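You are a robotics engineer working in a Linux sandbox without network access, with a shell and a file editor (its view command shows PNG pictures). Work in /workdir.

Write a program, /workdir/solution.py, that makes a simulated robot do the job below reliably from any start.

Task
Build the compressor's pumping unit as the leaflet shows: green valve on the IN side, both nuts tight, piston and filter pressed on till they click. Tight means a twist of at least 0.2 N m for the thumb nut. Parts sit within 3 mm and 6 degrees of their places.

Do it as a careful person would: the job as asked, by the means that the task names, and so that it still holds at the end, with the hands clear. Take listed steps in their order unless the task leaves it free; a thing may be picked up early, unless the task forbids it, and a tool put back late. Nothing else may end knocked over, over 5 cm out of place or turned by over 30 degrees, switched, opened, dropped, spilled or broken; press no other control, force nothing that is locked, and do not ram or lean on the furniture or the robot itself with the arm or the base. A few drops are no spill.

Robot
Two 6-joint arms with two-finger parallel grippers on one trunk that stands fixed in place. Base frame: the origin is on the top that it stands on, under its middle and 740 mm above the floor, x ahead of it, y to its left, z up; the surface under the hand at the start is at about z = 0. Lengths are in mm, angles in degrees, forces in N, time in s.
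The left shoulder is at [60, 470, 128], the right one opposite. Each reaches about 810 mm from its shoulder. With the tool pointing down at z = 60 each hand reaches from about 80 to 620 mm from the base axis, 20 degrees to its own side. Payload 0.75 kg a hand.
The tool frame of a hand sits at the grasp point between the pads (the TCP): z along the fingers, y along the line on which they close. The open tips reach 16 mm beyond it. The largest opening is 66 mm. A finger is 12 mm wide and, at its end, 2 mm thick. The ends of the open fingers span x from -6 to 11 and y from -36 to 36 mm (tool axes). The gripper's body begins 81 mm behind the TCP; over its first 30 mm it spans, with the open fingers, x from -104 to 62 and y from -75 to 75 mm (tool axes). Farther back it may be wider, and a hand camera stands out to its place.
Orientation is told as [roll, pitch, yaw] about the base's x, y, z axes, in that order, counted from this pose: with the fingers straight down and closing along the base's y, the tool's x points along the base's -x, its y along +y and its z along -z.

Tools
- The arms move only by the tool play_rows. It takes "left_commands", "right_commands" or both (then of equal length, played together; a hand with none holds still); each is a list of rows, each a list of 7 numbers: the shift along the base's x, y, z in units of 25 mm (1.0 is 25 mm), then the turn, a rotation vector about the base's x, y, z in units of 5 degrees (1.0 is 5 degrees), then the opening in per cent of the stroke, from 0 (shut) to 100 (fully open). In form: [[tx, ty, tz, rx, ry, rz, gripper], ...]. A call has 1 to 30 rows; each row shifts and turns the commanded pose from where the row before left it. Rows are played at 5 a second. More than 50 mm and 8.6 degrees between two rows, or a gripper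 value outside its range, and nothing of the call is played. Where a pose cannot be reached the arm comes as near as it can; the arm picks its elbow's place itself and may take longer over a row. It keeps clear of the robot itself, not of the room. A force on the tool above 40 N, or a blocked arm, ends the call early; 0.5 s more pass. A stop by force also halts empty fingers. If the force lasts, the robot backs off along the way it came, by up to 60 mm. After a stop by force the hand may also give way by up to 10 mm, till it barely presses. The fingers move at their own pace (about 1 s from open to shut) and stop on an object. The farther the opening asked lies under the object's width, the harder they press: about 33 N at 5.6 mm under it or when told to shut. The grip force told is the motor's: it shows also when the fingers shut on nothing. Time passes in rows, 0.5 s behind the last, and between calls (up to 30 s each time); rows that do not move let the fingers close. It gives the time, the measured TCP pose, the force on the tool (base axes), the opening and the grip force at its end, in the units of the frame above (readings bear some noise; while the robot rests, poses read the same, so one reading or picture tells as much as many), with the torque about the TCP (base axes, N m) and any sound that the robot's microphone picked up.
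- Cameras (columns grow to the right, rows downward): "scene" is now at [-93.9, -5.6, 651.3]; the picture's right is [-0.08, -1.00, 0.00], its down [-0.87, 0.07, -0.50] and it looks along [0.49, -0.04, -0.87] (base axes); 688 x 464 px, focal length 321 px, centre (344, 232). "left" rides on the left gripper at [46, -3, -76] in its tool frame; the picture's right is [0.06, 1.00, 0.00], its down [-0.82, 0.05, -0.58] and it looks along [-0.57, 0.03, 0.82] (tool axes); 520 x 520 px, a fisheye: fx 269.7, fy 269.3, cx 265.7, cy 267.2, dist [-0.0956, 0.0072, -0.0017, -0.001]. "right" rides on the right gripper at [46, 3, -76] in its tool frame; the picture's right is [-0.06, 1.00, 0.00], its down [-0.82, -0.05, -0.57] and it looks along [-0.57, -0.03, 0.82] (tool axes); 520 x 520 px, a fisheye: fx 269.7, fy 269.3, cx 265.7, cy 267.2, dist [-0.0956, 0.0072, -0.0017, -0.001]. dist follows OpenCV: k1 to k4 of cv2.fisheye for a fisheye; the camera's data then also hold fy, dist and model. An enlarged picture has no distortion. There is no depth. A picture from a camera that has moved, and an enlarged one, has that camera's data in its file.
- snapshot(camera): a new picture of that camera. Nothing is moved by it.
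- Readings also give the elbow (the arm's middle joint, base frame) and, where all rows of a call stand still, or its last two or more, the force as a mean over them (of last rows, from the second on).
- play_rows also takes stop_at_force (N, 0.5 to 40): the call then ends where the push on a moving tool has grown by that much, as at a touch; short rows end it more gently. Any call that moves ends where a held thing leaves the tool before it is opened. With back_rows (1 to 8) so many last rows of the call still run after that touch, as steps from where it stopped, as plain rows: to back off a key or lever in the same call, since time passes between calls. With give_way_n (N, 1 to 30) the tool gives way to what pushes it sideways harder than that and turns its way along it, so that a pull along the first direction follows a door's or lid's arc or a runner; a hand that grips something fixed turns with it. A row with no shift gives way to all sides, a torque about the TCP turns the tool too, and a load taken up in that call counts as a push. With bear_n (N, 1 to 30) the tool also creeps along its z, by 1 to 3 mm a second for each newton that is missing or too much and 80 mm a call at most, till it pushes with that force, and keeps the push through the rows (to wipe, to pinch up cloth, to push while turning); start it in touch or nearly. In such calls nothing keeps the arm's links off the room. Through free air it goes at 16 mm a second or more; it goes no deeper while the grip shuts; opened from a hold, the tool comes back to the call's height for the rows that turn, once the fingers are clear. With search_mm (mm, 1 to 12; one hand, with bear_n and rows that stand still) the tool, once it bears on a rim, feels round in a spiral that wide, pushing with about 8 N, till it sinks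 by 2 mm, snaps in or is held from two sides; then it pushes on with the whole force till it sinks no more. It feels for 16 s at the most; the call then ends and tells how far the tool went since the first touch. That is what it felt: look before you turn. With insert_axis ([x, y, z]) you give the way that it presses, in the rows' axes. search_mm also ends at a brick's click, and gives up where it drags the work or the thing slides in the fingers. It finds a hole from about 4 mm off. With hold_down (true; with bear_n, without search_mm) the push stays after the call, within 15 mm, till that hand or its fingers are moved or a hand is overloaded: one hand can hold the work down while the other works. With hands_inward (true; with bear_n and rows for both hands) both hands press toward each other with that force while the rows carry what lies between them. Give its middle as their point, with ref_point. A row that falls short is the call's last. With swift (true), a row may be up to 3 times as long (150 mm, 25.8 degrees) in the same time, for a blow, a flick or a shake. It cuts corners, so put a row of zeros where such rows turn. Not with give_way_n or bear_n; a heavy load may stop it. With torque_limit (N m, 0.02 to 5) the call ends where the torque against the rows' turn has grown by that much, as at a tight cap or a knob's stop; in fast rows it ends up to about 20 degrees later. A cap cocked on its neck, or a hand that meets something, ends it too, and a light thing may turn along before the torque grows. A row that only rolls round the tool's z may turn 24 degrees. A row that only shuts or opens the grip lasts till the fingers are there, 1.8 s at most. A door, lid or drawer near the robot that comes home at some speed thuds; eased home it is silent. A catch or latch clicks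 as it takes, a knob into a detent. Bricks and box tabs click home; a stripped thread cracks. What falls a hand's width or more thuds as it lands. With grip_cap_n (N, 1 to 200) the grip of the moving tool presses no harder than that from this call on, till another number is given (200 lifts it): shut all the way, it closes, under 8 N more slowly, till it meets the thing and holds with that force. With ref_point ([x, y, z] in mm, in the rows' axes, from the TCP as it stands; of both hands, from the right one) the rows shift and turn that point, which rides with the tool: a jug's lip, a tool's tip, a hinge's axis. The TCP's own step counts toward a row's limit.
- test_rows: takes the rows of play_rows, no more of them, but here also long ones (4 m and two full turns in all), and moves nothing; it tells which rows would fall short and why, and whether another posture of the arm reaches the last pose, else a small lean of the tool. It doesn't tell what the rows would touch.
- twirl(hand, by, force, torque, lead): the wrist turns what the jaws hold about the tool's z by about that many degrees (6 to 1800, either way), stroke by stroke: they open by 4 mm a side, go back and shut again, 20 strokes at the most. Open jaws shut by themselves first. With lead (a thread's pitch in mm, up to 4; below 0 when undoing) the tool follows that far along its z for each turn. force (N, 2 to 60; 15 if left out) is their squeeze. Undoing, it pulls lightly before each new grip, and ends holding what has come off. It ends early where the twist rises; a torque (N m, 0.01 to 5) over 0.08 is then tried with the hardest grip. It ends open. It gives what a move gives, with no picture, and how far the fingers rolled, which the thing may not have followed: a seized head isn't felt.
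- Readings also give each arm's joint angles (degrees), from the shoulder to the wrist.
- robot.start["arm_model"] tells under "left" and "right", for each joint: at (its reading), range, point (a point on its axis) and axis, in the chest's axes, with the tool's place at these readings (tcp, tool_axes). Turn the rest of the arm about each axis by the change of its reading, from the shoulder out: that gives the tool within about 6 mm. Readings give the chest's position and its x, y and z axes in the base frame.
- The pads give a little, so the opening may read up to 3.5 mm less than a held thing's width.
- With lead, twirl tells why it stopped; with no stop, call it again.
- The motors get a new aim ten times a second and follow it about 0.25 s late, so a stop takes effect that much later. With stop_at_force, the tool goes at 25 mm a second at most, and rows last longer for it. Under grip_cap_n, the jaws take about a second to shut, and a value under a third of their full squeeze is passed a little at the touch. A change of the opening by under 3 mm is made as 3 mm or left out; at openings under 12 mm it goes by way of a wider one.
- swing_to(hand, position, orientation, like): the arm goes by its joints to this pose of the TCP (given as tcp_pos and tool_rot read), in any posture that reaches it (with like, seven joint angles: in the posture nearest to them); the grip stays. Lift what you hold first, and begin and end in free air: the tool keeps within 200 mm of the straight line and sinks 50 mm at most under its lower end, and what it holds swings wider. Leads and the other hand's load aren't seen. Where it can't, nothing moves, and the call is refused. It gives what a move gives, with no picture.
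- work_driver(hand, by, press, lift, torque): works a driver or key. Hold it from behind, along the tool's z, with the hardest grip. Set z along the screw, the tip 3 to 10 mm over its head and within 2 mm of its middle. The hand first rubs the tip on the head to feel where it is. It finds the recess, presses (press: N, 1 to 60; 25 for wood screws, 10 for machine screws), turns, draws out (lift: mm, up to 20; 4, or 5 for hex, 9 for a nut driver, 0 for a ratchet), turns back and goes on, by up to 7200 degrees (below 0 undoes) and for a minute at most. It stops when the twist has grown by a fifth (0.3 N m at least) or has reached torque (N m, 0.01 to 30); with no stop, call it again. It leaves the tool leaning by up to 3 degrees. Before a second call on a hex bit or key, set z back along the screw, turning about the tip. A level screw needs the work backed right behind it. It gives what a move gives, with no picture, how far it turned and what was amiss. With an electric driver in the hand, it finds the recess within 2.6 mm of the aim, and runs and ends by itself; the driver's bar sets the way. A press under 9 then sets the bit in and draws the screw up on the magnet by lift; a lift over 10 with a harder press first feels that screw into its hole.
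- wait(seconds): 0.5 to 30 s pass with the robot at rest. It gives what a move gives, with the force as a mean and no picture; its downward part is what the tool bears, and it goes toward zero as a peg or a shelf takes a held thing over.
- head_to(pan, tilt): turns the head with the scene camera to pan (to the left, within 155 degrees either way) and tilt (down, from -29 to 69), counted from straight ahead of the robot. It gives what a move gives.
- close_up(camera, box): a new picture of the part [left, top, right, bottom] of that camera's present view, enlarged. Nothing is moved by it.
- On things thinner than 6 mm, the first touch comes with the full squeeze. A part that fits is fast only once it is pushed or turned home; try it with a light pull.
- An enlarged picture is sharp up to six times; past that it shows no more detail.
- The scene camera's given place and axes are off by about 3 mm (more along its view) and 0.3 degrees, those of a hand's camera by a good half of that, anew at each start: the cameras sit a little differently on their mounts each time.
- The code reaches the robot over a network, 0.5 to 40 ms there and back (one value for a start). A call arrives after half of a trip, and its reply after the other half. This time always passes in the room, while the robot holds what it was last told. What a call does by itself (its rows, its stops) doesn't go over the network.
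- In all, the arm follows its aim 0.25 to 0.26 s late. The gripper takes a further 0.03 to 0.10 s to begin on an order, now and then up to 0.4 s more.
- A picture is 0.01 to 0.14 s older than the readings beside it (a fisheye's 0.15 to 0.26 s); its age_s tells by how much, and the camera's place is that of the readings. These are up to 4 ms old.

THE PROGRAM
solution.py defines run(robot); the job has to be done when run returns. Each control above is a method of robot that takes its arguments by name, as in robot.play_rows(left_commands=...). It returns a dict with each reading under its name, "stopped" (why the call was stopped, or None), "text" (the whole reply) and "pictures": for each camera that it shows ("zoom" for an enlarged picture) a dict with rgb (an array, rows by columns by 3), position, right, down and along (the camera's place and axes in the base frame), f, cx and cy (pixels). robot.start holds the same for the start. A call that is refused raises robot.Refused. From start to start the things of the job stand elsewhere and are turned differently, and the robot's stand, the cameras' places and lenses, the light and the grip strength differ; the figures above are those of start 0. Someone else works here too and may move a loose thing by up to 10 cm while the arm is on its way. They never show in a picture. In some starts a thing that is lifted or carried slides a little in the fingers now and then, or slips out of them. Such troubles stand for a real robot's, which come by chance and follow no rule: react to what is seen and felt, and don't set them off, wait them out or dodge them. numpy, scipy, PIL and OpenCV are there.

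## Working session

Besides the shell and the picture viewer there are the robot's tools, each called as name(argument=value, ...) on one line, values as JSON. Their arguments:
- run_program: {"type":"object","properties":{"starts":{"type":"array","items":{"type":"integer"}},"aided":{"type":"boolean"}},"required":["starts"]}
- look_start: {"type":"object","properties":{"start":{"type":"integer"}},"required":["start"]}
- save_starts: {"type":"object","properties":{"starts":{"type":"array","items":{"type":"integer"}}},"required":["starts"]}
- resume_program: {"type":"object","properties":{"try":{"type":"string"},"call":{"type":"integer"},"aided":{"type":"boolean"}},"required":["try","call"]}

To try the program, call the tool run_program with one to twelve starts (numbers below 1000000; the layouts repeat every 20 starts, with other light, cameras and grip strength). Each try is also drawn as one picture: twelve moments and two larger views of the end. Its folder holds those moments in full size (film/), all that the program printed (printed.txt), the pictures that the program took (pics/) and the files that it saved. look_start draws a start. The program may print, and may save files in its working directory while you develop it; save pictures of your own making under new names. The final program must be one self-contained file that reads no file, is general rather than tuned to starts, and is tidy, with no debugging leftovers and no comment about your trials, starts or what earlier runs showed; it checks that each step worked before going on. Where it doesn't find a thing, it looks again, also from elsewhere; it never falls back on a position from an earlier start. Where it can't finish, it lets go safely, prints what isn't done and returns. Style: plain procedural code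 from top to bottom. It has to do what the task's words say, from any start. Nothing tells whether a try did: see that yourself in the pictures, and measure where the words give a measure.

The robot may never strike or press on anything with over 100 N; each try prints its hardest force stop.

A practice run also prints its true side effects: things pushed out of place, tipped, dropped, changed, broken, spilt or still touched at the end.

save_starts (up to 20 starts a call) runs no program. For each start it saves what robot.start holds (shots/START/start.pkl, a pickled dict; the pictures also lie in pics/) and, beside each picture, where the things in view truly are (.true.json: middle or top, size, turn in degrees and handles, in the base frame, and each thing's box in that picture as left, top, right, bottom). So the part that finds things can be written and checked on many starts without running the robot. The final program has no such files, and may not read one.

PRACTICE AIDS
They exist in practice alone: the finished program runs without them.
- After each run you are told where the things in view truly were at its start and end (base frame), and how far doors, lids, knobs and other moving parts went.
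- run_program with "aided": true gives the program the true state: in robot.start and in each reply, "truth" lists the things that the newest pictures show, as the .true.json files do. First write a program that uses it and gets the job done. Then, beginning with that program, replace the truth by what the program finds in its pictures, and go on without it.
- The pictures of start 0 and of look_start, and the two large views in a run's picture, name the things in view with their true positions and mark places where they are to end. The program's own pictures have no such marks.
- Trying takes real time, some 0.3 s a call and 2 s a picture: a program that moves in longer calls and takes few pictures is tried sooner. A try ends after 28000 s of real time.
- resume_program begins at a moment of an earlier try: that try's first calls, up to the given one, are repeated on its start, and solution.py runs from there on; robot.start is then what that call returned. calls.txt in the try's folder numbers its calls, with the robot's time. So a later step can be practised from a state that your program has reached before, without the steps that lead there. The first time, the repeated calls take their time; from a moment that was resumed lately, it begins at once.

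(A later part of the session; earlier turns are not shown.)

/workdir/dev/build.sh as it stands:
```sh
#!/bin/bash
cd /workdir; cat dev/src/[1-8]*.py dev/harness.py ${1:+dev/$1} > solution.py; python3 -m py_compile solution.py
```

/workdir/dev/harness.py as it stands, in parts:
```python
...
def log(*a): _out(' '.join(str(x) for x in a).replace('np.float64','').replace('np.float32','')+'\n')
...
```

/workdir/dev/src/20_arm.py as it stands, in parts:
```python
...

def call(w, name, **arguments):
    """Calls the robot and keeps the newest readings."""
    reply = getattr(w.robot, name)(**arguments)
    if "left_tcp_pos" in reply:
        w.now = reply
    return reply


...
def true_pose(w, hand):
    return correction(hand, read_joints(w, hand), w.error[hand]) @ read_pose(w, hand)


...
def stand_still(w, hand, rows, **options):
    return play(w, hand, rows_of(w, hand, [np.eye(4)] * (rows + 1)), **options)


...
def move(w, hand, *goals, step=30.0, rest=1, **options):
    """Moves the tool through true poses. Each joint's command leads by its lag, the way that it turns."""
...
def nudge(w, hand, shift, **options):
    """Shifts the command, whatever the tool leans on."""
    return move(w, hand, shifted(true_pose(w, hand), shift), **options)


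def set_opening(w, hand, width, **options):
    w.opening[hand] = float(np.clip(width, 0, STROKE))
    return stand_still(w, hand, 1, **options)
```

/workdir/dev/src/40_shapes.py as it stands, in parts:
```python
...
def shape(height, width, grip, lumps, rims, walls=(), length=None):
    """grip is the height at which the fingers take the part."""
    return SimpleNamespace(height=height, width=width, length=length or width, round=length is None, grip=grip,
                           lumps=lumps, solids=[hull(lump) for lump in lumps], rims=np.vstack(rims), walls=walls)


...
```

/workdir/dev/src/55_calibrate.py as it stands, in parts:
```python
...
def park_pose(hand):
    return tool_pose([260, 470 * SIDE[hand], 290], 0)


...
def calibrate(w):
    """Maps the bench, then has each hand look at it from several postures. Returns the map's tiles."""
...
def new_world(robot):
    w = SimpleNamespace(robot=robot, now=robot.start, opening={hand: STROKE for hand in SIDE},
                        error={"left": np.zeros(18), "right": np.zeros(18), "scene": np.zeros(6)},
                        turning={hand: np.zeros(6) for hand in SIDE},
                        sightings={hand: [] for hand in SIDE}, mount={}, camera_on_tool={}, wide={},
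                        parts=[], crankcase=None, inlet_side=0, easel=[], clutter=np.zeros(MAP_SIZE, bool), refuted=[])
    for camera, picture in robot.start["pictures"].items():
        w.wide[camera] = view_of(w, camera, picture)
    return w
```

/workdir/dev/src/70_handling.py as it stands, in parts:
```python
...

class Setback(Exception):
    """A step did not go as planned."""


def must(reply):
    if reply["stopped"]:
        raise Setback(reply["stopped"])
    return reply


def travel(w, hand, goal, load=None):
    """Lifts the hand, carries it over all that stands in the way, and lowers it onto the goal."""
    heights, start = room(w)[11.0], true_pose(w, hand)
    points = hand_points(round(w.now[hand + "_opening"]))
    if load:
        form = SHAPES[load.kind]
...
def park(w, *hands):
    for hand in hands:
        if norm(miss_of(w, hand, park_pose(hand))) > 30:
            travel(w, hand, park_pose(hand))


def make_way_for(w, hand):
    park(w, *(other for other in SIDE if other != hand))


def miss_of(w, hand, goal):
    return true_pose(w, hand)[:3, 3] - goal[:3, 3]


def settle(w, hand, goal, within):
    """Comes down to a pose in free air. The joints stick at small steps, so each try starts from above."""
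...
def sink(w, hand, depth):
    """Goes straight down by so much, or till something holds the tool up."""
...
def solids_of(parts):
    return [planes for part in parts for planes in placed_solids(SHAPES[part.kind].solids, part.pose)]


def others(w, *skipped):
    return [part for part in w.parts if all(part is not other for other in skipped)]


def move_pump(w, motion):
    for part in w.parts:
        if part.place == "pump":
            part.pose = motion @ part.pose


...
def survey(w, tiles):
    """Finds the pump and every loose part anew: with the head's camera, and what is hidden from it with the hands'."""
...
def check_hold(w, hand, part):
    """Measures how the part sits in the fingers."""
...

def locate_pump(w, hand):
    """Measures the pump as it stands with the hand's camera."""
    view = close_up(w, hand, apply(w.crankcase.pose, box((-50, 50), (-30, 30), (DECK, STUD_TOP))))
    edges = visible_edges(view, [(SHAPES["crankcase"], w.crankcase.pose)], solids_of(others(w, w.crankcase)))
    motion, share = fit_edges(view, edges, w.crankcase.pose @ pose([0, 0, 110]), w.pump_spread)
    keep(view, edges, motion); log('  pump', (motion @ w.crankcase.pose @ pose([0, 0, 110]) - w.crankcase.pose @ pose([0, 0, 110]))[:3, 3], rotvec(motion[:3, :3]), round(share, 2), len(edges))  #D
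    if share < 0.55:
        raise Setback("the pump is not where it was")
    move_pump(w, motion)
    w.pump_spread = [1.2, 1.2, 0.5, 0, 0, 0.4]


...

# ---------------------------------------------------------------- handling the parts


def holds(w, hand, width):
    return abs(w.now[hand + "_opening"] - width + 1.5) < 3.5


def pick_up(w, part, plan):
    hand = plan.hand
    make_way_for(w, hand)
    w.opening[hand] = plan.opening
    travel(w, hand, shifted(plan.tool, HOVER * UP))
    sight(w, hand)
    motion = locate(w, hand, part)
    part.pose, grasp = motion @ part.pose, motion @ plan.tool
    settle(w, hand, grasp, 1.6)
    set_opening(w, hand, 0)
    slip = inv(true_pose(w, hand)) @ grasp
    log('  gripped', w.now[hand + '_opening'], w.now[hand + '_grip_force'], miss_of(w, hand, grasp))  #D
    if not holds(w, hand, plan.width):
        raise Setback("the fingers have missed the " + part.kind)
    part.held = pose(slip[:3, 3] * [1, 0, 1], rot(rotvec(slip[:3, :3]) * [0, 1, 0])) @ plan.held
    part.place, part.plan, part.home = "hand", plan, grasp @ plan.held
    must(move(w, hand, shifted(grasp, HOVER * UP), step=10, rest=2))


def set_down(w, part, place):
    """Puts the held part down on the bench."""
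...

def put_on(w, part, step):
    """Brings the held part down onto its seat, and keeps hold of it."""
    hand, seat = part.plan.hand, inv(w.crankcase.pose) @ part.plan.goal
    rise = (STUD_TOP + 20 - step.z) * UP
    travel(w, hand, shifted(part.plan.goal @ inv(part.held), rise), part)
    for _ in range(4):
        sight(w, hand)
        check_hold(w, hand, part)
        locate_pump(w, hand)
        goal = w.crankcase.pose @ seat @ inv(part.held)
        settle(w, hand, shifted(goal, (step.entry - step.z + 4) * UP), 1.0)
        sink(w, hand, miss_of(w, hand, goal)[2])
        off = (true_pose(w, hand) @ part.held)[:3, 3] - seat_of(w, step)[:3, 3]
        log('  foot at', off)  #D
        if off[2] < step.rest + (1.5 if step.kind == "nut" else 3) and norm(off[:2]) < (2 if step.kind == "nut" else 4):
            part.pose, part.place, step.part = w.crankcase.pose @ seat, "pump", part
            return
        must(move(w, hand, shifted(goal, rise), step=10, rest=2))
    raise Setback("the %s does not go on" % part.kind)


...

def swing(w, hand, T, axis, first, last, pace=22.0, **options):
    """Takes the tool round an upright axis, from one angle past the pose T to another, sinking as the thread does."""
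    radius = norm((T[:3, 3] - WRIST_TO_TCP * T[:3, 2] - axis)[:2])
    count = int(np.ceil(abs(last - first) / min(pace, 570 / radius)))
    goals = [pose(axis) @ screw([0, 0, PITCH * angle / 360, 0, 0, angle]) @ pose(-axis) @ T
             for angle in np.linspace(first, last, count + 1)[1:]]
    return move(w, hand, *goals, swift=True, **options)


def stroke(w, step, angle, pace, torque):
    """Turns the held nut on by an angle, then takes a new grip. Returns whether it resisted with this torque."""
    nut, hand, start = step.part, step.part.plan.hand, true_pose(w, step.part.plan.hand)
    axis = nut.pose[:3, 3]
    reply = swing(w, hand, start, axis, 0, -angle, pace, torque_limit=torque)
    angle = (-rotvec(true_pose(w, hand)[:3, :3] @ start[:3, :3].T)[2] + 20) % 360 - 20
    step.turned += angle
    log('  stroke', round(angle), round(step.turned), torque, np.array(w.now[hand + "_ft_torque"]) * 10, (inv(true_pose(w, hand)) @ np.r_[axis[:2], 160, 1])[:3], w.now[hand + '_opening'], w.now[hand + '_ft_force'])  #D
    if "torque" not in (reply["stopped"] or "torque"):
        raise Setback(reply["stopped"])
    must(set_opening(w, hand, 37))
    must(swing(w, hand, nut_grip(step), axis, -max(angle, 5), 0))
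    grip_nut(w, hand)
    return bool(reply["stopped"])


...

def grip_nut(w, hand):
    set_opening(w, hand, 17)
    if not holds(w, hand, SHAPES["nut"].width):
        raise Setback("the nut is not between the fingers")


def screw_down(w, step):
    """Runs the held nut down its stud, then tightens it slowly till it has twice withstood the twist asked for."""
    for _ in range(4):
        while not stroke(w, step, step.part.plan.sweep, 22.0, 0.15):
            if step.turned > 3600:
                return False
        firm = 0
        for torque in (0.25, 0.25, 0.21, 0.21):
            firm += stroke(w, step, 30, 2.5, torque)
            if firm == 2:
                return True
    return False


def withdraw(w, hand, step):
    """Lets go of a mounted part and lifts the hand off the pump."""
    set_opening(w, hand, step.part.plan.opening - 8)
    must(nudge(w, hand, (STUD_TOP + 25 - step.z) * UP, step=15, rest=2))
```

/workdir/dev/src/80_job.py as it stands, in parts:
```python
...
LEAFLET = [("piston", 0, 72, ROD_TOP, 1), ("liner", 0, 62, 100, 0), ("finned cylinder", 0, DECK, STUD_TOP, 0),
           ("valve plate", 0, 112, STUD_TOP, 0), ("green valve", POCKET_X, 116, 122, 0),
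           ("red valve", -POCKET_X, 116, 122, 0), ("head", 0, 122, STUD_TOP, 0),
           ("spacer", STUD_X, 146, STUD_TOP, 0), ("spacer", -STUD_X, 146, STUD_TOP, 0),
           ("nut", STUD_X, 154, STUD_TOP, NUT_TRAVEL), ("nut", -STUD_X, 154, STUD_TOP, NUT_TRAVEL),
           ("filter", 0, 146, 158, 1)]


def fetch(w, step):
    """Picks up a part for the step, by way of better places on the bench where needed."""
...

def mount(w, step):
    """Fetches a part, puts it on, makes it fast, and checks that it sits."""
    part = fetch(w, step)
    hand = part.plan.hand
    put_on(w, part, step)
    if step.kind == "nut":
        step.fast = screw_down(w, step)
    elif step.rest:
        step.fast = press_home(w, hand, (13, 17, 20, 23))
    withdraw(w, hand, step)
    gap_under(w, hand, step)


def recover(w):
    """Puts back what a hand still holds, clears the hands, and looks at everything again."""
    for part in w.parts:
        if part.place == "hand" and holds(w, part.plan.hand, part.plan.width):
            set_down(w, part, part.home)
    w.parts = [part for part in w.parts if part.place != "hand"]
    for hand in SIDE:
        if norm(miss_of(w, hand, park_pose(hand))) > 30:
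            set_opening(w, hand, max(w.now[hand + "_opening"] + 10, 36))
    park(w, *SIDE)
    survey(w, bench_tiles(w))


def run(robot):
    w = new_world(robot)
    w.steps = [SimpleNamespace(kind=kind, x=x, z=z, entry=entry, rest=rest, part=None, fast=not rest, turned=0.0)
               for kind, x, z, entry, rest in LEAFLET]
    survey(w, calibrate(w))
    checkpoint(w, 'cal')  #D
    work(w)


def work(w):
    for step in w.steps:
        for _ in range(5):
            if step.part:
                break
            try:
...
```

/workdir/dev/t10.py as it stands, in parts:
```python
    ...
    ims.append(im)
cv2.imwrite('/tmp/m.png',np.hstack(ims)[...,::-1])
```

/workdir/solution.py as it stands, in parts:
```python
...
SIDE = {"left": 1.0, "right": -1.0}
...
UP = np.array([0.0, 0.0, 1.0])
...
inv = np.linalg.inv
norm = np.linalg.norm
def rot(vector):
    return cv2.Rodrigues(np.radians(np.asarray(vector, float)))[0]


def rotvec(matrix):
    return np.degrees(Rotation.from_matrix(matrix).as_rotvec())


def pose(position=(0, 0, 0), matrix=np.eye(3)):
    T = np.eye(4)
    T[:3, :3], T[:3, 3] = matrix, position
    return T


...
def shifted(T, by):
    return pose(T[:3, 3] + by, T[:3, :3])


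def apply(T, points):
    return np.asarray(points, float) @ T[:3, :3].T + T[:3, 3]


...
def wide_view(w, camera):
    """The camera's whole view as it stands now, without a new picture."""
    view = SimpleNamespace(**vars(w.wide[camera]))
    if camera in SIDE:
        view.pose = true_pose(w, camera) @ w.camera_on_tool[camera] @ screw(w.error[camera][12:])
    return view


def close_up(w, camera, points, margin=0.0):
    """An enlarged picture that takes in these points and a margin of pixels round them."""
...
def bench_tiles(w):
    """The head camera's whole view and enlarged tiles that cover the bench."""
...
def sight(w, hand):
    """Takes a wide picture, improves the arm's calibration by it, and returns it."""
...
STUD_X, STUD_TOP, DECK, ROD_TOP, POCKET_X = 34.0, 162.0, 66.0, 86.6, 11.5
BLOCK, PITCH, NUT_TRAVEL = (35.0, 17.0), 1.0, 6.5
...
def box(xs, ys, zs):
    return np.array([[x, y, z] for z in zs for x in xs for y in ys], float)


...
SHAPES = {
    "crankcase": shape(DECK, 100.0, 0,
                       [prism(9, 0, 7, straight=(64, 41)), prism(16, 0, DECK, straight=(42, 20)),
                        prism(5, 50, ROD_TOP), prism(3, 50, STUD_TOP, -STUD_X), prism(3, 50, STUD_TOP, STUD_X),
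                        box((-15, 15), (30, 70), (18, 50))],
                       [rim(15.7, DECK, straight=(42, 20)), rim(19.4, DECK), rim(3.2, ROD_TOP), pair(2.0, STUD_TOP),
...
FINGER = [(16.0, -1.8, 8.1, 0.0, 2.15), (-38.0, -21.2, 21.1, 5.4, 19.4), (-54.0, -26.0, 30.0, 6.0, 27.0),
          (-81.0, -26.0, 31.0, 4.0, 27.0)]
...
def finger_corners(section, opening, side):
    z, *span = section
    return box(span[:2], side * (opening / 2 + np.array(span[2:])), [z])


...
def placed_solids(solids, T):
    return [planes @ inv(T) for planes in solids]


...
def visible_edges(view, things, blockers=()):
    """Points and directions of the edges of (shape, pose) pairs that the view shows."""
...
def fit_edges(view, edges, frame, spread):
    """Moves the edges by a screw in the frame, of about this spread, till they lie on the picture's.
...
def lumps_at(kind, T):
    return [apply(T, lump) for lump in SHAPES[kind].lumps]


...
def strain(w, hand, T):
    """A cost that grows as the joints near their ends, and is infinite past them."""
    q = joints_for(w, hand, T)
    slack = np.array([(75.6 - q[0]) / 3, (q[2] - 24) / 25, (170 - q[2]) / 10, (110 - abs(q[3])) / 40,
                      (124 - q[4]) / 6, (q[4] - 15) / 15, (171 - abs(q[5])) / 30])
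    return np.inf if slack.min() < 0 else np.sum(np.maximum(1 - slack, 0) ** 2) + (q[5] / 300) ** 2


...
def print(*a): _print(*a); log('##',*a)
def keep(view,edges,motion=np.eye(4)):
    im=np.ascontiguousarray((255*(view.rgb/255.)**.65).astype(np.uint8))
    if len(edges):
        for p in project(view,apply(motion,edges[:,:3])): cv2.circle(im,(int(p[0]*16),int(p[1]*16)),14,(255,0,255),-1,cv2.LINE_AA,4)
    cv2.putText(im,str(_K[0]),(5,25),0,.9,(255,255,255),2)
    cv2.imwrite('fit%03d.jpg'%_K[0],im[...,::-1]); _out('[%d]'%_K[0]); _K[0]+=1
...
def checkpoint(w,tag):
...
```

run_program(starts=[40,41,46,48])

```text
start 40: the program ran to its end; ended at 364 s after 260 calls; force stops 0; side effects: none; picture: runs/033_start40/film.png
truly, at the start (base frame, mm): cylinder liner middle [447.0, 167.0, 25.0], turned 58.0 degrees; finned cylinder middle [386.0, 326.0, 23.0], turned 18.0 degrees; valve plate middle [451.0, -27.0, 5.0], turned -94.0 degrees; inlet valve middle [116.0, -75.0, 10.0], turned 42.0 degrees; outlet valve middle [219.0, -205.0, 10.0], turned -43.0 degrees; cylinder head middle [205.0, -332.0, 18.0], turned -13.0 degrees; black spacer middle [298.0, -91.0, 4.0], turned -96.0 degrees; black spacer middle [463.0, -229.0, 4.0], turned -155.0 degrees; piston middle [268.0, 235.0, 14.0], turned 77.0 degrees; thumb nut middle [272.0, -201.0, 7.0], turned 159.0 degrees; thumb nut middle [211.0, -28.0, 7.0], turned -103.0 degrees; intake filter middle [203.0, -82.0, 15.0], turned -14.0 degrees; pump crankcase middle [330.0, 30.0, 81.0], turned -90.0 degrees; leaflet middle [626.0, 60.0, 133.0], turned -97.0 degrees
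truly, at the end (base frame, mm): cylinder liner middle [320.0, 30.0, 87.0], turned 42.0 degrees; finned cylinder middle [388.0, 331.0, 23.0], turned 19.0 degrees; valve plate middle [451.0, -27.0, 5.0], turned -94.0 degrees; inlet valve middle [116.0, -75.0, 10.0], turned 42.0 degrees; outlet valve middle [219.0, -205.0, 10.0], turned -43.0 degrees; cylinder head middle [205.0, -332.0, 18.0], turned -13.0 degrees; black spacer middle [298.0, -91.0, 4.0], turned -96.0 degrees; black spacer middle [463.0, -229.0, 4.0], turned -155.0 degrees; piston middle [320.0, 30.0, 86.0], turned -162.0 degrees; thumb nut middle [272.0, -201.0, 7.0], turned 159.0 degrees; thumb nut middle [211.0, -28.0, 7.0], turned -103.0 degrees; intake filter middle [203.0, -82.0, 15.0], turned -14.0 degrees; pressure gauge middle [290.0, 673.0, 43.0], turned -90.0 degrees; regulator bonnet middle [405.0, 670.0, 32.0], turned -90.0 degrees; wooden stand middle [290.0, 725.0, 11.0], turned -90.0 degrees; blue coupler middle [290.0, 777.0, 34.0], turned -90.0 degrees
Trouble with the finned cylinder: the pump is not where it was
Trouble with the finned cylinder: the pump is not where it was
Trouble with the finned cylinder: the pump is not where it was
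Trouble with the finned cylinder: the pump is not where it was
Trouble with the finned cylinder: the pump is not where it was
Not done: ['finned cylinder', 'valve plate', 'green valve', 'red valve', 'head', 'spacer', 'spacer', 'nut', 'nut', 'filter']

start 41: the program ran to its end; ended at 362 s after 274 calls; force stops 0; side effects: none; picture: runs/033_start41/film.png
truly, at the start (base frame, mm): cylinder liner middle [87.0, 198.0, 25.0], turned -176.0 degrees; finned cylinder middle [393.0, 225.0, 23.0], turned -110.0 degrees; valve plate middle [259.0, 354.0, 5.0], turned 2.0 degrees; inlet valve middle [202.0, -225.0, 10.0], turned 93.0 degrees; outlet valve middle [391.0, -127.0, 10.0], turned -68.0 degrees; cylinder head middle [420.0, -9.0, 18.0], turned 176.0 degrees; black spacer middle [432.0, -102.0, 4.0], turned -64.0 degrees; black spacer middle [387.0, 61.0, 4.0], turned 120.0 degrees; piston middle [423.0, 367.0, 14.0], turned 152.0 degrees; thumb nut middle [298.0, -59.0, 7.0], turned 39.0 degrees; thumb nut middle [373.0, -171.0, 7.0], turned -155.0 degrees; intake filter middle [337.0, -261.0, 15.0], turned 168.0 degrees; pump crankcase middle [280.0, 80.0, 81.0], turned -90.0 degrees; leaflet middle [605.0, 98.0, 133.0], turned -97.0 degrees
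truly, at the end (base frame, mm): cylinder liner middle [270.0, 80.0, 87.0], turned 124.0 degrees; finned cylinder middle [381.0, 146.0, 23.0], turned -108.0 degrees; valve plate middle [259.0, 354.0, 5.0], turned 2.0 degrees; inlet valve middle [202.0, -225.0, 10.0], turned 93.0 degrees; outlet valve middle [391.0, -127.0, 10.0], turned -68.0 degrees; cylinder head middle [420.0, -9.0, 18.0], turned 176.0 degrees; black spacer middle [432.0, -102.0, 4.0], turned -64.0 degrees; black spacer middle [387.0, 61.0, 4.0], turned 120.0 degrees; piston middle [270.0, 80.0, 86.0], turned 92.0 degrees; thumb nut middle [298.0, -59.0, 7.0], turned 39.0 degrees; thumb nut middle [373.0, -171.0, 7.0], turned -155.0 degrees; intake filter middle [337.0, -261.0, 15.0], turned 168.0 degrees; pressure gauge middle [240.0, 723.0, 43.0], turned -90.0 degrees; regulator bonnet middle [355.0, 720.0, 32.0], turned -90.0 degrees; wooden stand middle [240.0, 775.0, 11.0], turned -90.0 degrees
Trouble with the finned cylinder: the pump is not where it was
Trouble with the finned cylinder: the pump is not where it was
Trouble with the finned cylinder: the pump is not where it was
Trouble with the finned cylinder: the pump is not where it was
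Trouble with the finned cylinder: the finned cylinder is not where it was
Not done: ['finned cylinder', 'valve plate', 'green valve', 'red valve', 'head', 'spacer', 'spacer', 'nut', 'nut', 'filter']

start 46: the program ran to its end; ended at 109 s after 66 calls; force stops 0; side effects: none; picture: runs/033_start46/film.png
truly, at the start (base frame, mm): cylinder liner middle [308.0, 386.0, 25.0], turned -10.0 degrees; finned cylinder middle [330.0, 199.0, 23.0], turned -54.0 degrees; valve plate middle [85.0, 236.0, 5.0], turned -8.0 degrees; inlet valve middle [270.0, -282.0, 10.0], turned 117.0 degrees; outlet valve middle [372.0, -167.0, 10.0], turned -100.0 degrees; cylinder head middle [477.0, -306.0, 18.0], turned 90.0 degrees; black spacer middle [172.0, -308.0, 4.0], turned 168.0 degrees; black spacer middle [308.0, -121.0, 4.0], turned 63.0 degrees; piston middle [261.0, 101.0, 14.0], turned 158.0 degrees; thumb nut middle [328.0, -329.0, 7.0], turned -132.0 degrees; thumb nut middle [323.0, -188.0, 7.0], turned -87.0 degrees; intake filter middle [352.0, -78.0, 15.0], turned 2.0 degrees; regulator bonnet middle [305.0, 620.0, 32.0], turned -90.0 degrees; pressure gauge middle [190.0, 623.0, 43.0], turned -90.0 degrees; wooden stand middle [190.0, 675.0, 11.0], turned -90.0 degrees; valve plunger middle [280.0, 750.0, 25.0], turned -90.0 degrees
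truly, at the end (base frame, mm): cylinder liner middle [308.0, 386.0, 25.0], turned -10.0 degrees; finned cylinder middle [330.0, 199.0, 23.0], turned -54.0 degrees; valve plate middle [85.0, 236.0, 5.0], turned -8.0 degrees; inlet valve middle [270.0, -282.0, 10.0], turned 117.0 degrees; outlet valve middle [372.0, -167.0, 10.0], turned -100.0 degrees; cylinder head middle [477.0, -306.0, 18.0], turned 90.0 degrees; black spacer middle [172.0, -308.0, 4.0], turned 168.0 degrees; black spacer middle [308.0, -121.0, 4.0], turned 63.0 degrees; piston middle [221.0, -20.0, 87.0], turned -48.0 degrees; thumb nut middle [328.0, -329.0, 7.0], turned -132.0 degrees; thumb nut middle [323.0, -188.0, 7.0], turned -87.0 degrees; intake filter middle [352.0, -78.0, 15.0], turned 2.0 degrees; pressure gauge middle [190.0, 623.0, 43.0], turned -90.0 degrees; regulator bonnet middle [305.0, 620.0, 32.0], turned -90.0 degrees; wooden stand middle [190.0, 675.0, 11.0], turned -90.0 degrees; blue coupler middle [190.0, 727.0, 34.0], turned -90.0 degrees
Not done: ['piston', 'liner', 'finned cylinder', 'valve plate', 'green valve', 'red valve', 'head', 'spacer', 'spacer', 'nut', 'nut', 'filter']

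start 48: the program ran to its end; ended at 371 s after 268 calls; force stops 0; side effects: none; picture: runs/033_start48/film.png
truly, at the start (base frame, mm): cylinder liner middle [236.0, 152.0, 25.0], turned -22.0 degrees; finned cylinder middle [427.0, 205.0, 23.0], turned -116.0 degrees; valve plate middle [334.0, 245.0, 5.0], turned -100.0 degrees; inlet valve middle [272.0, -153.0, 10.0], turned 91.0 degrees; outlet valve middle [510.0, 65.0, 10.0], turned 118.0 degrees; cylinder head middle [391.0, -176.0, 18.0], turned -92.0 degrees; black spacer middle [321.0, -158.0, 4.0], turned 163.0 degrees; black spacer middle [238.0, -36.0, 4.0], turned 58.0 degrees; piston middle [493.0, 308.0, 14.0], turned 17.0 degrees; thumb nut middle [149.0, -68.0, 7.0], turned -76.0 degrees; thumb nut middle [341.0, -354.0, 7.0], turned -24.0 degrees; intake filter middle [440.0, 106.0, 15.0], turned -121.0 degrees; pump crankcase middle [330.0, 30.0, 81.0], turned -90.0 degrees; leaflet middle [652.0, -26.0, 133.0], turned -89.0 degrees
truly, at the end (base frame, mm): cylinder liner middle [320.0, 30.0, 87.0], turned -22.0 degrees; finned cylinder middle [426.0, 202.0, 23.0], turned -115.0 degrees; valve plate middle [334.0, 245.0, 5.0], turned -100.0 degrees; inlet valve middle [272.0, -153.0, 10.0], turned 91.0 degrees; outlet valve middle [510.0, 65.0, 10.0], turned 118.0 degrees; cylinder head middle [391.0, -176.0, 18.0], turned -92.0 degrees; black spacer middle [321.0, -158.0, 4.0], turned 163.0 degrees; black spacer middle [238.0, -36.0, 4.0], turned 58.0 degrees; piston middle [320.0, 30.0, 86.0], turned 108.0 degrees; thumb nut middle [149.0, -68.0, 7.0], turned -76.0 degrees; thumb nut middle [341.0, -354.0, 7.0], turned -24.0 degrees; intake filter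 middle [440.0, 106.0, 15.0], turned -121.0 degrees; pressure gauge middle [290.0, 673.0, 43.0], turned -90.0 degrees; regulator bonnet middle [405.0, 670.0, 32.0], turned -90.0 degrees; wooden stand middle [290.0, 725.0, 11.0], turned -90.0 degrees
Trouble with the finned cylinder: the pump is not where it was
Trouble with the finned cylinder: the pump is not where it was
Trouble with the finned cylinder: the pump is not where it was
Trouble with the finned cylinder: the pump is not where it was
Trouble with the finned cylinder: the pump is not where it was
Not done: ['finned cylinder', 'valve plate', 'green valve', 'red valve', 'head', 'spacer', 'spacer', 'nut', 'nut', 'filter']
```

```bash
cd /workdir
ls runs | tail -4
```

```text
033_start40
033_start41
033_start46
033_start48
```

```bash
cd /workdir/runs; head -42 033_start40/log.txt | cut -c1-200; echo; tail -22 033_start46/log.txt | cut -c1-200; grep -h "pump \[" 033_start4[18]/log.txt
```

```text
  labels 1.31 -1
survey cra[322  30] nut[214 -28] nut[ 275 -201] lin[450 168] spa[301 -91] fil[228 -87]L fin[389 327] spa[ 466 -229] hea[ 209 -332] val[454 -26] pis[271 235] gre[119 -75] red[ 223 -205] missing []
== checkpoint cal call 34 t 57.1
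piston left leans -5/-5 cost 0.0/0.3 True  t 57.1 call 35
[0]  locate piston [0.2 0.6 0.8] 0.88
  settle [ 0.5  0.3 10.7] [-0.1 -1.2 -0.2]
  gripped 29.9 33.2 [-0.1 -0.6 -1.4]
[1]  hold [-0.5  0.2  0.6] [0.2 0.2 0. ] [0.91] 29.9
[2]  pump [0.6 0.2 0.2] [ 0.  -0.  -0.2] 0.88 261
  settle [-2.   1.5  8.1] [-0.7  0.2  0. ]
  sink 9>8.2 12>9.9 left 0.6 [0.9, -2.4, 9.4]
  foot at [-0.3 -0.3  0.6]
  press 13 [323.9  32.9  99. ] [0.3, -1.0, 14.8]
  press 17 [323.7  32.7  98.7] [-1.6, 2.5, 19.6]
  >> 56 play_rows snap
  press 20 [323.4  32.4  96.1] [-1.6, 2.9, 20.8]
[3]  seated [-0.  -0.5  0.3] 0.86 341
== checkpoint 0 call 59 t 99.4
liner left leans 5/5 cost 0.0/0.7 True  t 99.4 call 60
[4]  locate liner [0.1 0.6 0.3] 0.84
  settle [-2.1  2.2  9.3] [0.4 0.4 0.7]
  gripped 37.2 33.0 [ 0.5  0.5 -0.1]
[5]  hold [-0.8  0.3  0.1] [ 0.  -0.3 -0. ] [0.9] 37.2
[6]  pump [0.  0.3 0. ] [0. 0. 0.] 0.79 234
  settle [-2.9  0.3  9.3] [ 0.1  1.7 -0.8] [-0.2 -0.6 -0.5]
  sink 9>8.6 16>14.7 16>15.0 5>3.5 left -0.3 [2.3, -3.7, 9.7]
  foot at [ 0.4 -0.5 -0.3]
[7]  seated [-0.1  0.5  0.3] 0.94 319
== checkpoint 1 call 85 t 134.5
finned cylinder left leans 5/5 cost 0.0/0.7 True  t 134.5 call 86
[8]  locate finned cylinder [-0.3 -0.  -0. ] 0.91
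  settle [-1.5 -0.6  9. ] [-0.1 -0.8  0.7]
  gripped 51.9 33.2 [-0.2 -0.4 -0.2]
[9]  hold [1.9 0.1 9.7] [ 0.3  0.8 -0.8] [0.78, 0.83] 51.7
[10]  pump [0. 0. 0.] [0. 0. 0.] 0.0 16
## Trouble with the finned cylinder: the pump is not where it was
[11]  hold [0.1 0.3 0.1] [-0.3  0.1  0.2] [0.82, 0.78] 51.7
  settle [-0.3 -1.1  8.8] [-0.3  0.9  0.2]
  sink 6>3.9 left 0.3 [1.5, -1.6, 8.6]
survey cra[323  30] nut[ 275 -201] nut[214 -28] fil[228 -87]L spa[301 -91] spa[ 466 -229] fin[390 327] hea[ 209 -332] val[454 -26] gre[119 -75] red[ 223 -205] missing []
finned cylinder left leans 5/5 cost 0.0/0.7 True  t 178.3 call 121
[12]  locate finned cylinder [-0.5 -0.2  0.1] 0.88

  labels 1.43 -1
survey cra[218 -20] val[ 83 238] nut[ 321 -188] nut[ 325 -328] fin[330 200] fil[373 -77]L spa[ 170 -308] spa[ 306 -121] hea[ 474 -306] lin[308 388] gre[ 268 -282] pis[260 101] red[ 371 -167] missing [
== checkpoint cal call 34 t 52.4
piston left leans -5/-5 cost 0.0/0.4 True  t 52.4 call 35
[0]  locate piston [0.3 0.8 0.8] 0.91
  settle [0.9 0.3 9.1] [-1.9  0.1 -0.7] [ 0.3 -0.2  0.5]
  gripped 30.2 27.0 [-0.1 -0.1 -0. ]
[1]  hold [ 0.7 -0.2  0.2] [0.2 0.1 0. ] [0.95] 30.2
[2]  pump [ 0.1  1.  -0.2] [ 0.  -0.  -0.1] 0.92 239
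  settle [-0.   2.5  8.5] [0.  0.1 0.5]
  sink 9>9.6 12>7.7 4>0.0 4>0.4 left 1.4 [0.0, 2.2, 15.9]
  foot at [ 0.4 -0.   1.5]
  press 13 [219.7 -14.6 100.4] [-2.2, 6.5, 14.6]
  press 17 [219.4 -16.   96.5] [-0.6, 2.5, 17.6]
  press 20 [219.1 -17.5  88.2] [-0.4, 1.3, 15.7]
  press 23 [218.9 -18.4  82.2] [-0.3, 3.8, 25.8]
[3]  seated [ 0.3 -0.   2.1] 0.87 338
== checkpoint 0 call 63 t 101.3
## Not done: ['piston', 'liner', 'finned cylinder', 'valve plate', 'green valve', 'red valve', 'head', 'spacer', 'spacer', 'nut', 'nut', 'filter']
[2]  pump [0.9 0.3 0.2] [ 0.   0.  -0.2] 0.87 259
[6]  pump [ 0.  -0.3  0.1] [0. 0. 0.] 0.91 181
[10]  pump [0. 0. 0.] [0. 0. 0.] 0.0 12
[14]  pump [0. 0. 0.] [0. 0. 0.] 0.0 14
[18]  pump [0. 0. 0.] [0. 0. 0.] 0.0 16
[22]  pump [0. 0. 0.] [0. 0. 0.] 0.0 18
[2]  pump [0.6 1.2 0.1] [-0.  -0.  -0.2] 0.94 272
[6]  pump [ 0.7 -1.   0.2] [-0.   0.   0.1] 0.98 223
[10]  pump [0. 0. 0.] [0. 0. 0.] 0.0 17
[14]  pump [0. 0. 0.] [0. 0. 0.] 0.0 11
[18]  pump [0. 0. 0.] [0. 0. 0.] 0.0 13
[22]  pump [0. 0. 0.] [0. 0. 0.] 0.0 13
[26]  pump [0. 0. 0.] [0. 0. 0.] 0.0 13
```

```bash
cd /workdir; cat > dev/fits.py <<'E'
import sys,glob,cv2,numpy as np
ims=[]
for a in sys.argv[1:]:
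    d,ks=a.split(':')
    for k in ks.split(','):
        im=cv2.imread(glob.glob('/workdir/runs/%s/fit%03d.jpg'%(d.replace('_','_start'),int(k)))[0]); s=480/max(im.shape[:2]); im=cv2.resize(im,None,fx=s,fy=s,interpolation=cv2.INTER_AREA)
        ims.append(np.pad(im,((0,480-im.shape[0]),(0,480-im.shape[1]),(0,0))))
while len(ims)%3 and len(ims)>3: ims.append(0*ims[0])
cv2.imwrite('/tmp/m.png',np.vstack([np.hstack(ims[i:i+3]) for i in range(0,len(ims),3)]))
E
python3 dev/fits.py 033_40:9,10,11; grep -h "hold" runs/033_start4[018]/log.txt | grep " 5[012]\.[0-9]$" | head -30
```

```text
[9]  hold [1.9 0.1 9.7] [ 0.3  0.8 -0.8] [0.78, 0.83] 51.7
[11]  hold [0.1 0.3 0.1] [-0.3  0.1  0.2] [0.82, 0.78] 51.7
[13]  hold [-0.   0.3 -0.1] [-0.  -0.1 -0.1] [0.87] 51.7
[15]  hold [0.1 0.  0. ] [-0.   0.1 -0.1] [0.83, 0.79] 51.7
[17]  hold [0.3 0.2 3.7] [ 0.1  0.  -0.8] [0.89] 51.7
[19]  hold [0.  0.2 0.1] [-0.1  0.1  0.1] [0.84] 51.7
[21]  hold [ 0.3  0.2 -0.1] [ 0.3 -0.1 -0.1] [0.87] 51.7
[23]  hold [0.  0.1 0.1] [-0.1  0.1 -0.1] [0.82, 0.79] 51.7
[25]  hold [0.7 0.4 0.2] [-0.2 -0.1  0.3] [0.88] 51.9
[27]  hold [0.1 0.2 0. ] [-0.2  0.1 -0.1] [0.83] 51.9
[9]  hold [-0.7  0.4 -0.6] [-0.1 -0.1  0.2] [0.87] 51.8
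[11]  hold [ 0.1 -0.2 -0.1] [ 0.2 -0.  -0.2] [0.91] 51.8
[13]  hold [-0.8  0.6 -0.5] [-0.2 -0.1  0.3] [0.88] 51.8
[15]  hold [ 0.1 -0.3 -0.1] [ 0.3  0.  -0.2] [0.9] 51.8
[17]  hold [-0.9  0.5 -0.2] [ 0.  -0.   0.5] [0.88] 51.8
[19]  hold [ 0.1 -0.2 -0.1] [ 0.2  0.  -0.3] [0.9] 51.8
[21]  hold [-0.7  0.6 -0.6] [-0.1 -0.  -0. ] [0.87] 51.8
[23]  hold [ 0.1 -0.1 -0.1] [ 0.  -0.  -0.2] [0.9] 51.8
[9]  hold [ 1.7  0.3 -0.2] [-0.2  0.2 -0.1] [0.89] 51.6
[11]  hold [ 0.1 -0.2 -0. ] [ 0.1 -0.  -0.3] [0.91] 51.6
[13]  hold [ 1.6  0.3 -0.4] [-0.1  0.1 -0.1] [0.89] 51.9
[15]  hold [ 0.1 -0.2 -0.1] [ 0.2 -0.  -0.3] [0.93] 51.9
[17]  hold [ 1.5  0.4 -0.1] [-0.1  0.1  0.5] [0.88] 51.9
[19]  hold [ 0.1 -0.3 -0. ] [ 0.3 -0.  -0.3] [0.91] 51.9
[21]  hold [ 2.   0.4 -0.4] [-0.2  0.1  0.5] [0.87] 51.9
[23]  hold [ 0.1 -0.3 -0. ] [ 0.2 -0.  -0.3] [0.92] 51.9
[25]  hold [1.6 0.4 0. ] [-0.1  0.1  0.4] [0.86] 51.9
[27]  hold [ 0.1 -0.2 -0. ] [ 0.2 -0.  -0.2] [0.91] 51.9
```

View /tmp/m.png

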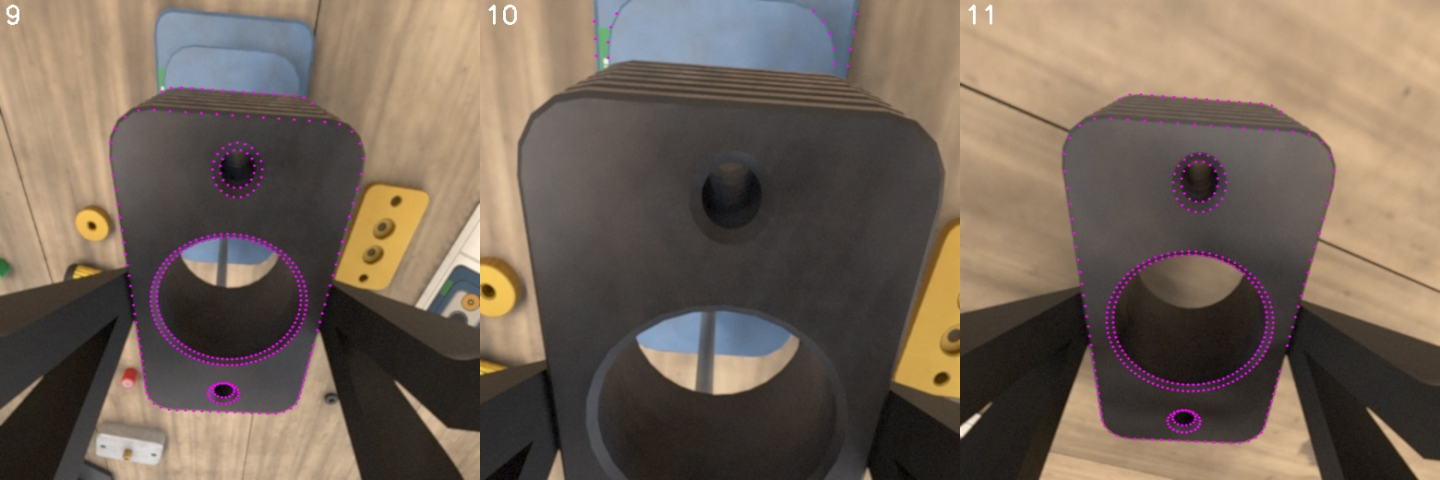

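```bash
cd /workdir/dev; python3 - <<'E'
p='src/20_arm.py'; s=open(p).read()
s=s.replace('''def call(w, name, **arguments):
    """Calls the robot and keeps the newest readings."""
    reply = getattr(w.robot, name)(**arguments)
    if "left_tcp_pos" in reply:
        w.now = reply
    return reply
''','''class Setback(Exception):
    """A step did not go as planned."""


def call(w, name, **arguments):
    """Calls the robot, keeps the newest readings and counts the clicks."""
    try:
        reply = getattr(w.robot, name)(**arguments)
    except w.robot.Refused as refusal:
        raise Setback(str(refusal)) from refusal
    if "left_tcp_pos" in reply:
        w.now = reply
    w.clicks += bool(re.search("snap|click", str(reply.get("heard"))))
    return reply
''')
open(p,'w').write(s)
p='src/55_calibrate.py'; s=open(p).read()
s=s.replace("refuted=[])","refuted=[],\n                        clicks=0)"); open(p,'w').write(s)

p='src/70_handling.py'; s=open(p).read()
s=s.replace('''class Setback(Exception):
    """A step did not go as planned."""


''','')
a=s.index("def locate_pump"); b=s.index("# ---------------------------------------------------------------- handling the parts")
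s=s[:a]+'''def pump_edges(w, view):
    """The crankcase's edges that neither the other parts nor the hand's load hide in a view."""
    blockers = [planes for part in others(w, w.crankcase) for planes in placed_solids(
        SHAPES[part.kind].solids, view.tool @ part.held if part.place == "hand" else part.pose)]
    return visible_edges(view, [(SHAPES["crankcase"], w.crankcase.pose)], blockers)


def locate_pump(w, hand):
    """Measures the pump with the hand's camera; where the load is in the way, from beside it."""
    start, frame = true_pose(w, hand), w.crankcase.pose @ pose([0, 0, 110])

    def worth(step):
        view = wide_view(w, hand)
        view.pose, view.tool, view.opening = shifted(view.pose, step), shifted(start, step), w.now[hand + "_opening"]
        tops = np.sum(norm(pump_edges(w, view)[:, :3] - frame[:3, 3], axis=1) < 75)
        return min(tops, 70) - norm(step) / 3 - 10 * strain(w, hand, view.tool)

    step = max([np.zeros(3)] + [rot([0, 0, angle]) @ [55, 0, 0] for angle in range(0, 360, 45)], key=worth)
    if step.any():
        must(move(w, hand, shifted(start, step + 3 * UP), step=20, rest=2))
    view = close_up(w, hand, apply(w.crankcase.pose, box((-55, 55), (-35, 35), (DECK, STUD_TOP))))
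    edges = pump_edges(w, view)
    motion, share = fit_edges(view, edges, frame, w.pump_spread)
    keep(view, edges, motion); log('  pump', (motion @ frame - frame)[:3, 3], rotvec(motion[:3, :3]), round(share, 2), len(edges), step if step.any() else '')  #D
    if share < 0.55:
        raise Setback("the pump is not where it was")
    move_pump(w, motion)
    w.pump_spread = [1.2, 1.2, 0.5, 0, 0, 0.4]
    if step.any():
        must(move(w, hand, start, step=20))


def seat_of(w, step):
    return w.crankcase.pose @ pose([step.x * w.inlet_side, 0, step.z])


def gap_under(w, step, most=0.0):
    """How far over its seat the hand's camera sees a part on the pump, looking up to so high. None if it doesn't."""
    form, seat, fits = SHAPES[step.kind], seat_of(w, step), []
    corners = [lump + z * UP for lump in lumps_at(step.kind, seat) for z in (0, most)]
    view = close_up(w, step.part.plan.hand, np.vstack(corners), 12)
    for z in np.arange(0, most + 3, 6):
        edges = visible_edges(view, [(form, shifted(seat, z * UP))], solids_of(others(w, step.part)))
        motion, share = fit_edges(view, edges, seat, [1.2, 1.2, 2.5, 0, 0, 0.5 * (not form.round)])
        fits.append((share, z + motion[2, 3]))
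        keep(view, edges, motion); log('  seated', z, (motion @ seat - seat)[:3, 3], round(share, 2), len(edges))  #D
    share, gap = max(fits)
    return gap if share > 0.55 else None


'''+s[b:]
a=s.index("def put_on"); b=s.index("def swing")
s=s[:a]+'''def over_seat(step):
    """How far over its seat a part passes clear of the studs."""
    return (STUD_TOP + 20 - step.z) * UP


def put_on(w, part, step):
    """Brings the held part down onto its seat, and keeps hold of it."""
    hand, seat = part.plan.hand, inv(w.crankcase.pose) @ part.plan.goal
    travel(w, hand, shifted(part.plan.goal @ inv(part.held), over_seat(step)), part)
    for _ in range(4):
        sight(w, hand)
        locate_pump(w, hand)
        check_hold(w, hand, part)
        goal = w.crankcase.pose @ seat @ inv(part.held)
        settle(w, hand, shifted(goal, (step.entry - step.z + 4) * UP), 1.0)
        sink(w, hand, miss_of(w, hand, goal)[2])
        off = (true_pose(w, hand) @ part.held)[:3, 3] - seat_of(w, step)[:3, 3]
        log('  foot at', off)  #D
        if off[2] < step.rest + (1.5 if step.kind == "nut" else 3) and norm(off[:2]) < (2 if step.kind == "nut" else 4):
            part.pose, part.place, step.part = w.crankcase.pose @ seat, "pump", part
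            return
        must(move(w, hand, shifted(goal, over_seat(step)), step=10, rest=2))
    raise Setback("the %s does not go on" % part.kind)


def take_hold_again(w, step):
    """Grips a part that was left on the pump, and sets it as far down as it goes by itself."""
    part, hand = step.part, step.part.plan.hand
    make_way_for(w, hand)
    w.opening[hand] = part.plan.opening - 8
    travel(w, hand, shifted(part.pose @ inv(part.plan.held), over_seat(step)))
    sight(w, hand)
    locate_pump(w, hand)
    gap = gap_under(w, step, step.entry - step.z)
    if gap is None:
        w.parts, step.part = others(w, part), None
        raise Setback("the %s is not on the pump" % step.kind)
    settle(w, hand, shifted(part.pose @ inv(part.plan.held), gap * UP), 1.2)
    grip(w, hand, part)
    sink(w, hand, gap - step.rest)
    step.turned = 360 * max(step.rest - gap, 0) / PITCH


def withdraw(w, step):
    """Lets go of a part on the pump and lifts the hand off it."""
    plan = step.part.plan
    set_opening(w, plan.hand, plan.opening - 8)
    must(nudge(w, plan.hand, over_seat(step) + 5 * UP, step=15, rest=2))


def press_home(w, step):
    """Presses on a part's top with the shut fingertips, harder and harder till it clicks."""
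    hand, clicks = step.part.plan.hand, w.clicks
    above = true_pose(w, hand)
    tips = apply(above, finger_corners(FINGER[0], 0, 1)[::2])
    lowest = np.average(tips, axis=0, weights=np.exp(-tips[:, 2] + tips[:, 2].min()))
    touch = shifted(above, apply(step.part.pose, [0, 0, SHAPES[step.kind].height + step.rest]) - lowest)
    must(move(w, hand, shifted(touch, 14 * UP), step=15))
    set_opening(w, hand, 0)
    settle(w, hand, shifted(touch, 4 * UP), 1.2)
    sink(w, hand, 6)
    for force in (18, 22, 26, 30):
        if w.clicks == clicks:
            stand_still(w, hand, 6, bear_n=force, insert_axis=[0, 0, -1])
            log('  press', force, miss_of(w, hand, touch), w.now[hand + '_ft_force'])  #D
    must(move(w, hand, shifted(touch, 14 * UP), step=10))
    w.opening[hand] = step.part.plan.opening
    must(move(w, hand, shifted(above, 10 * UP), step=15, rest=4))


'''+s[b:]
a=s.index("def withdraw(w, hand, step)"); s=s[:a]
a=s.index("def grip_nut"); b=s.index("def screw_down"); s=s[:a]+s[b:]
s=s.replace("grip_nut(w, hand)","grip(w, hand, nut)")
s=s.replace('''def holds(w, hand, width):
    return abs(w.now[hand + "_opening"] - width + 1.5) < 3.5
''','''def holds(w, part):
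    return abs(w.now[part.plan.hand + "_opening"] - part.plan.width + 1.5) < 3.5


def grip(w, hand, part):
    set_opening(w, hand, part.plan.width - 9)
    if not holds(w, part):
        raise Setback("the fingers have missed the " + part.kind)
''')
s=s.replace('''    set_opening(w, hand, 0)
    slip = inv(true_pose(w, hand)) @ grasp
    log('  gripped', w.now[hand + '_opening'], w.now[hand + '_grip_force'], miss_of(w, hand, grasp))  #D
    if not holds(w, hand, plan.width):
        raise Setback("the fingers have missed the " + part.kind)
''','''    grip(w, hand, part)
    slip = inv(true_pose(w, hand)) @ grasp
    log('  gripped', w.now[hand + '_opening'], w.now[hand + '_grip_force'], miss_of(w, hand, grasp))  #D
''').replace('''    part.place, part.plan, part.home = "hand", plan, grasp @ plan.held''','''    part.place, part.home = "hand", grasp @ plan.held''').replace('''    hand = plan.hand
    make_way_for(w, hand)''','''    hand, part.plan = plan.hand, plan
    make_way_for(w, hand)''')
s=s.replace('''        while not stroke(w, step, step.part.plan.sweep, 22.0, 0.15):
            if step.turned > 3600:
                return False''','''        while not stroke(w, step, step.part.plan.sweep, 22.0, 0.15):
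            if step.turned > 3600:
                raise Setback("the nut turns without getting tight")''').replace('''            if firm == 2:
                return True
    return False''','''            if firm == 2:
                return
    raise Setback("the fingers slip on the nut")''')
open(p,'w').write(s)

p='src/80_job.py'; s=open(p).read()
a=s.index("def mount")
s=s[:a]+'''def mount(w, step):
    """Puts a part on the pump, makes it fast, and checks that it sits."""
    if step.part:
        take_hold_again(w, step)
    else:
        part = fetch(w, step)
        w.clicks = 0
        put_on(w, part, step)
    if step.kind == "nut":
        screw_down(w, step)
    withdraw(w, step)
    if step.kind in CLICKING and not w.clicks:
        press_home(w, step)
        if not w.clicks:
            raise Setback("the %s has not clicked" % step.kind)
    gap = gap_under(w, step)
    if gap is None or gap > 2.5:
        raise Setback("the %s does not sit on its place" % step.kind)


def clear_hands(w, step):
    """Puts back what a hand still holds, and parks both. A part that was lost over its seat may be on it."""
    for part in [part for part in w.parts if part.place == "hand"]:
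        over_pump = norm((true_pose(w, part.plan.hand) @ part.held - seat_of(w, step))[:2, 3]) < 8
        if holds(w, part):
            set_down(w, part, part.home)
        elif over_pump and part.plan.final:
            part.pose, part.place, step.part = part.plan.goal, "pump", part
        else:
            w.parts = others(w, part)
    for hand in SIDE:
        if norm(miss_of(w, hand, park_pose(hand))) > 30:
            set_opening(w, hand, max(w.opening[hand], w.now[hand + "_opening"] + 10))
    park(w, *SIDE)


def carry_out(w, step):
    """Works at a step till it is done. After each setback, everything is looked at anew."""
    for attempt in range(8):
        try:
            if attempt:
                clear_hands(w, step)
                survey(w, bench_tiles(w))
            mount(w, step)
            checkpoint(w, str(w.steps.index(step)))  #D
            return True
        except Setback as trouble:
            print("Trouble with the %s: %s" % (step.kind, str(trouble)[:80]))
    return False


def run(robot):
    w = new_world(robot)
    w.steps = [SimpleNamespace(kind=kind, x=x, z=z, entry=entry, rest=rest, part=None, done=False, turned=0.0)
               for kind, x, z, entry, rest in LEAFLET]
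    survey(w, calibrate(w))
    checkpoint(w, 'cal')  #D
    work(w)


def work(w):
    for step in w.steps:
        step.done = step.done or bool(step.part) or carry_out(w, step)
        if not step.done:
            break
    clear_hands(w, step)
    print("Not done:", [step.kind for step in w.steps if not step.done])
'''
s=s.replace('''           ("filter", 0, 146, 158, 1)]''','''           ("filter", 0, 146, 158, 1)]
CLICKING = ("piston", "filter")''')
open(p,'w').write(s)
E
grep -n "w.now\[.*_opening\"\] - part\|def stroke" src/70_handling.py; ./build.sh; python3 -m pyflakes ../solution.py 2>/dev/null | head
```

```text
263:    return abs(w.now[part.plan.hand + "_opening"] - part.plan.width + 1.5) < 3.5
382:def stroke(w, step, angle, pace, torque):
```

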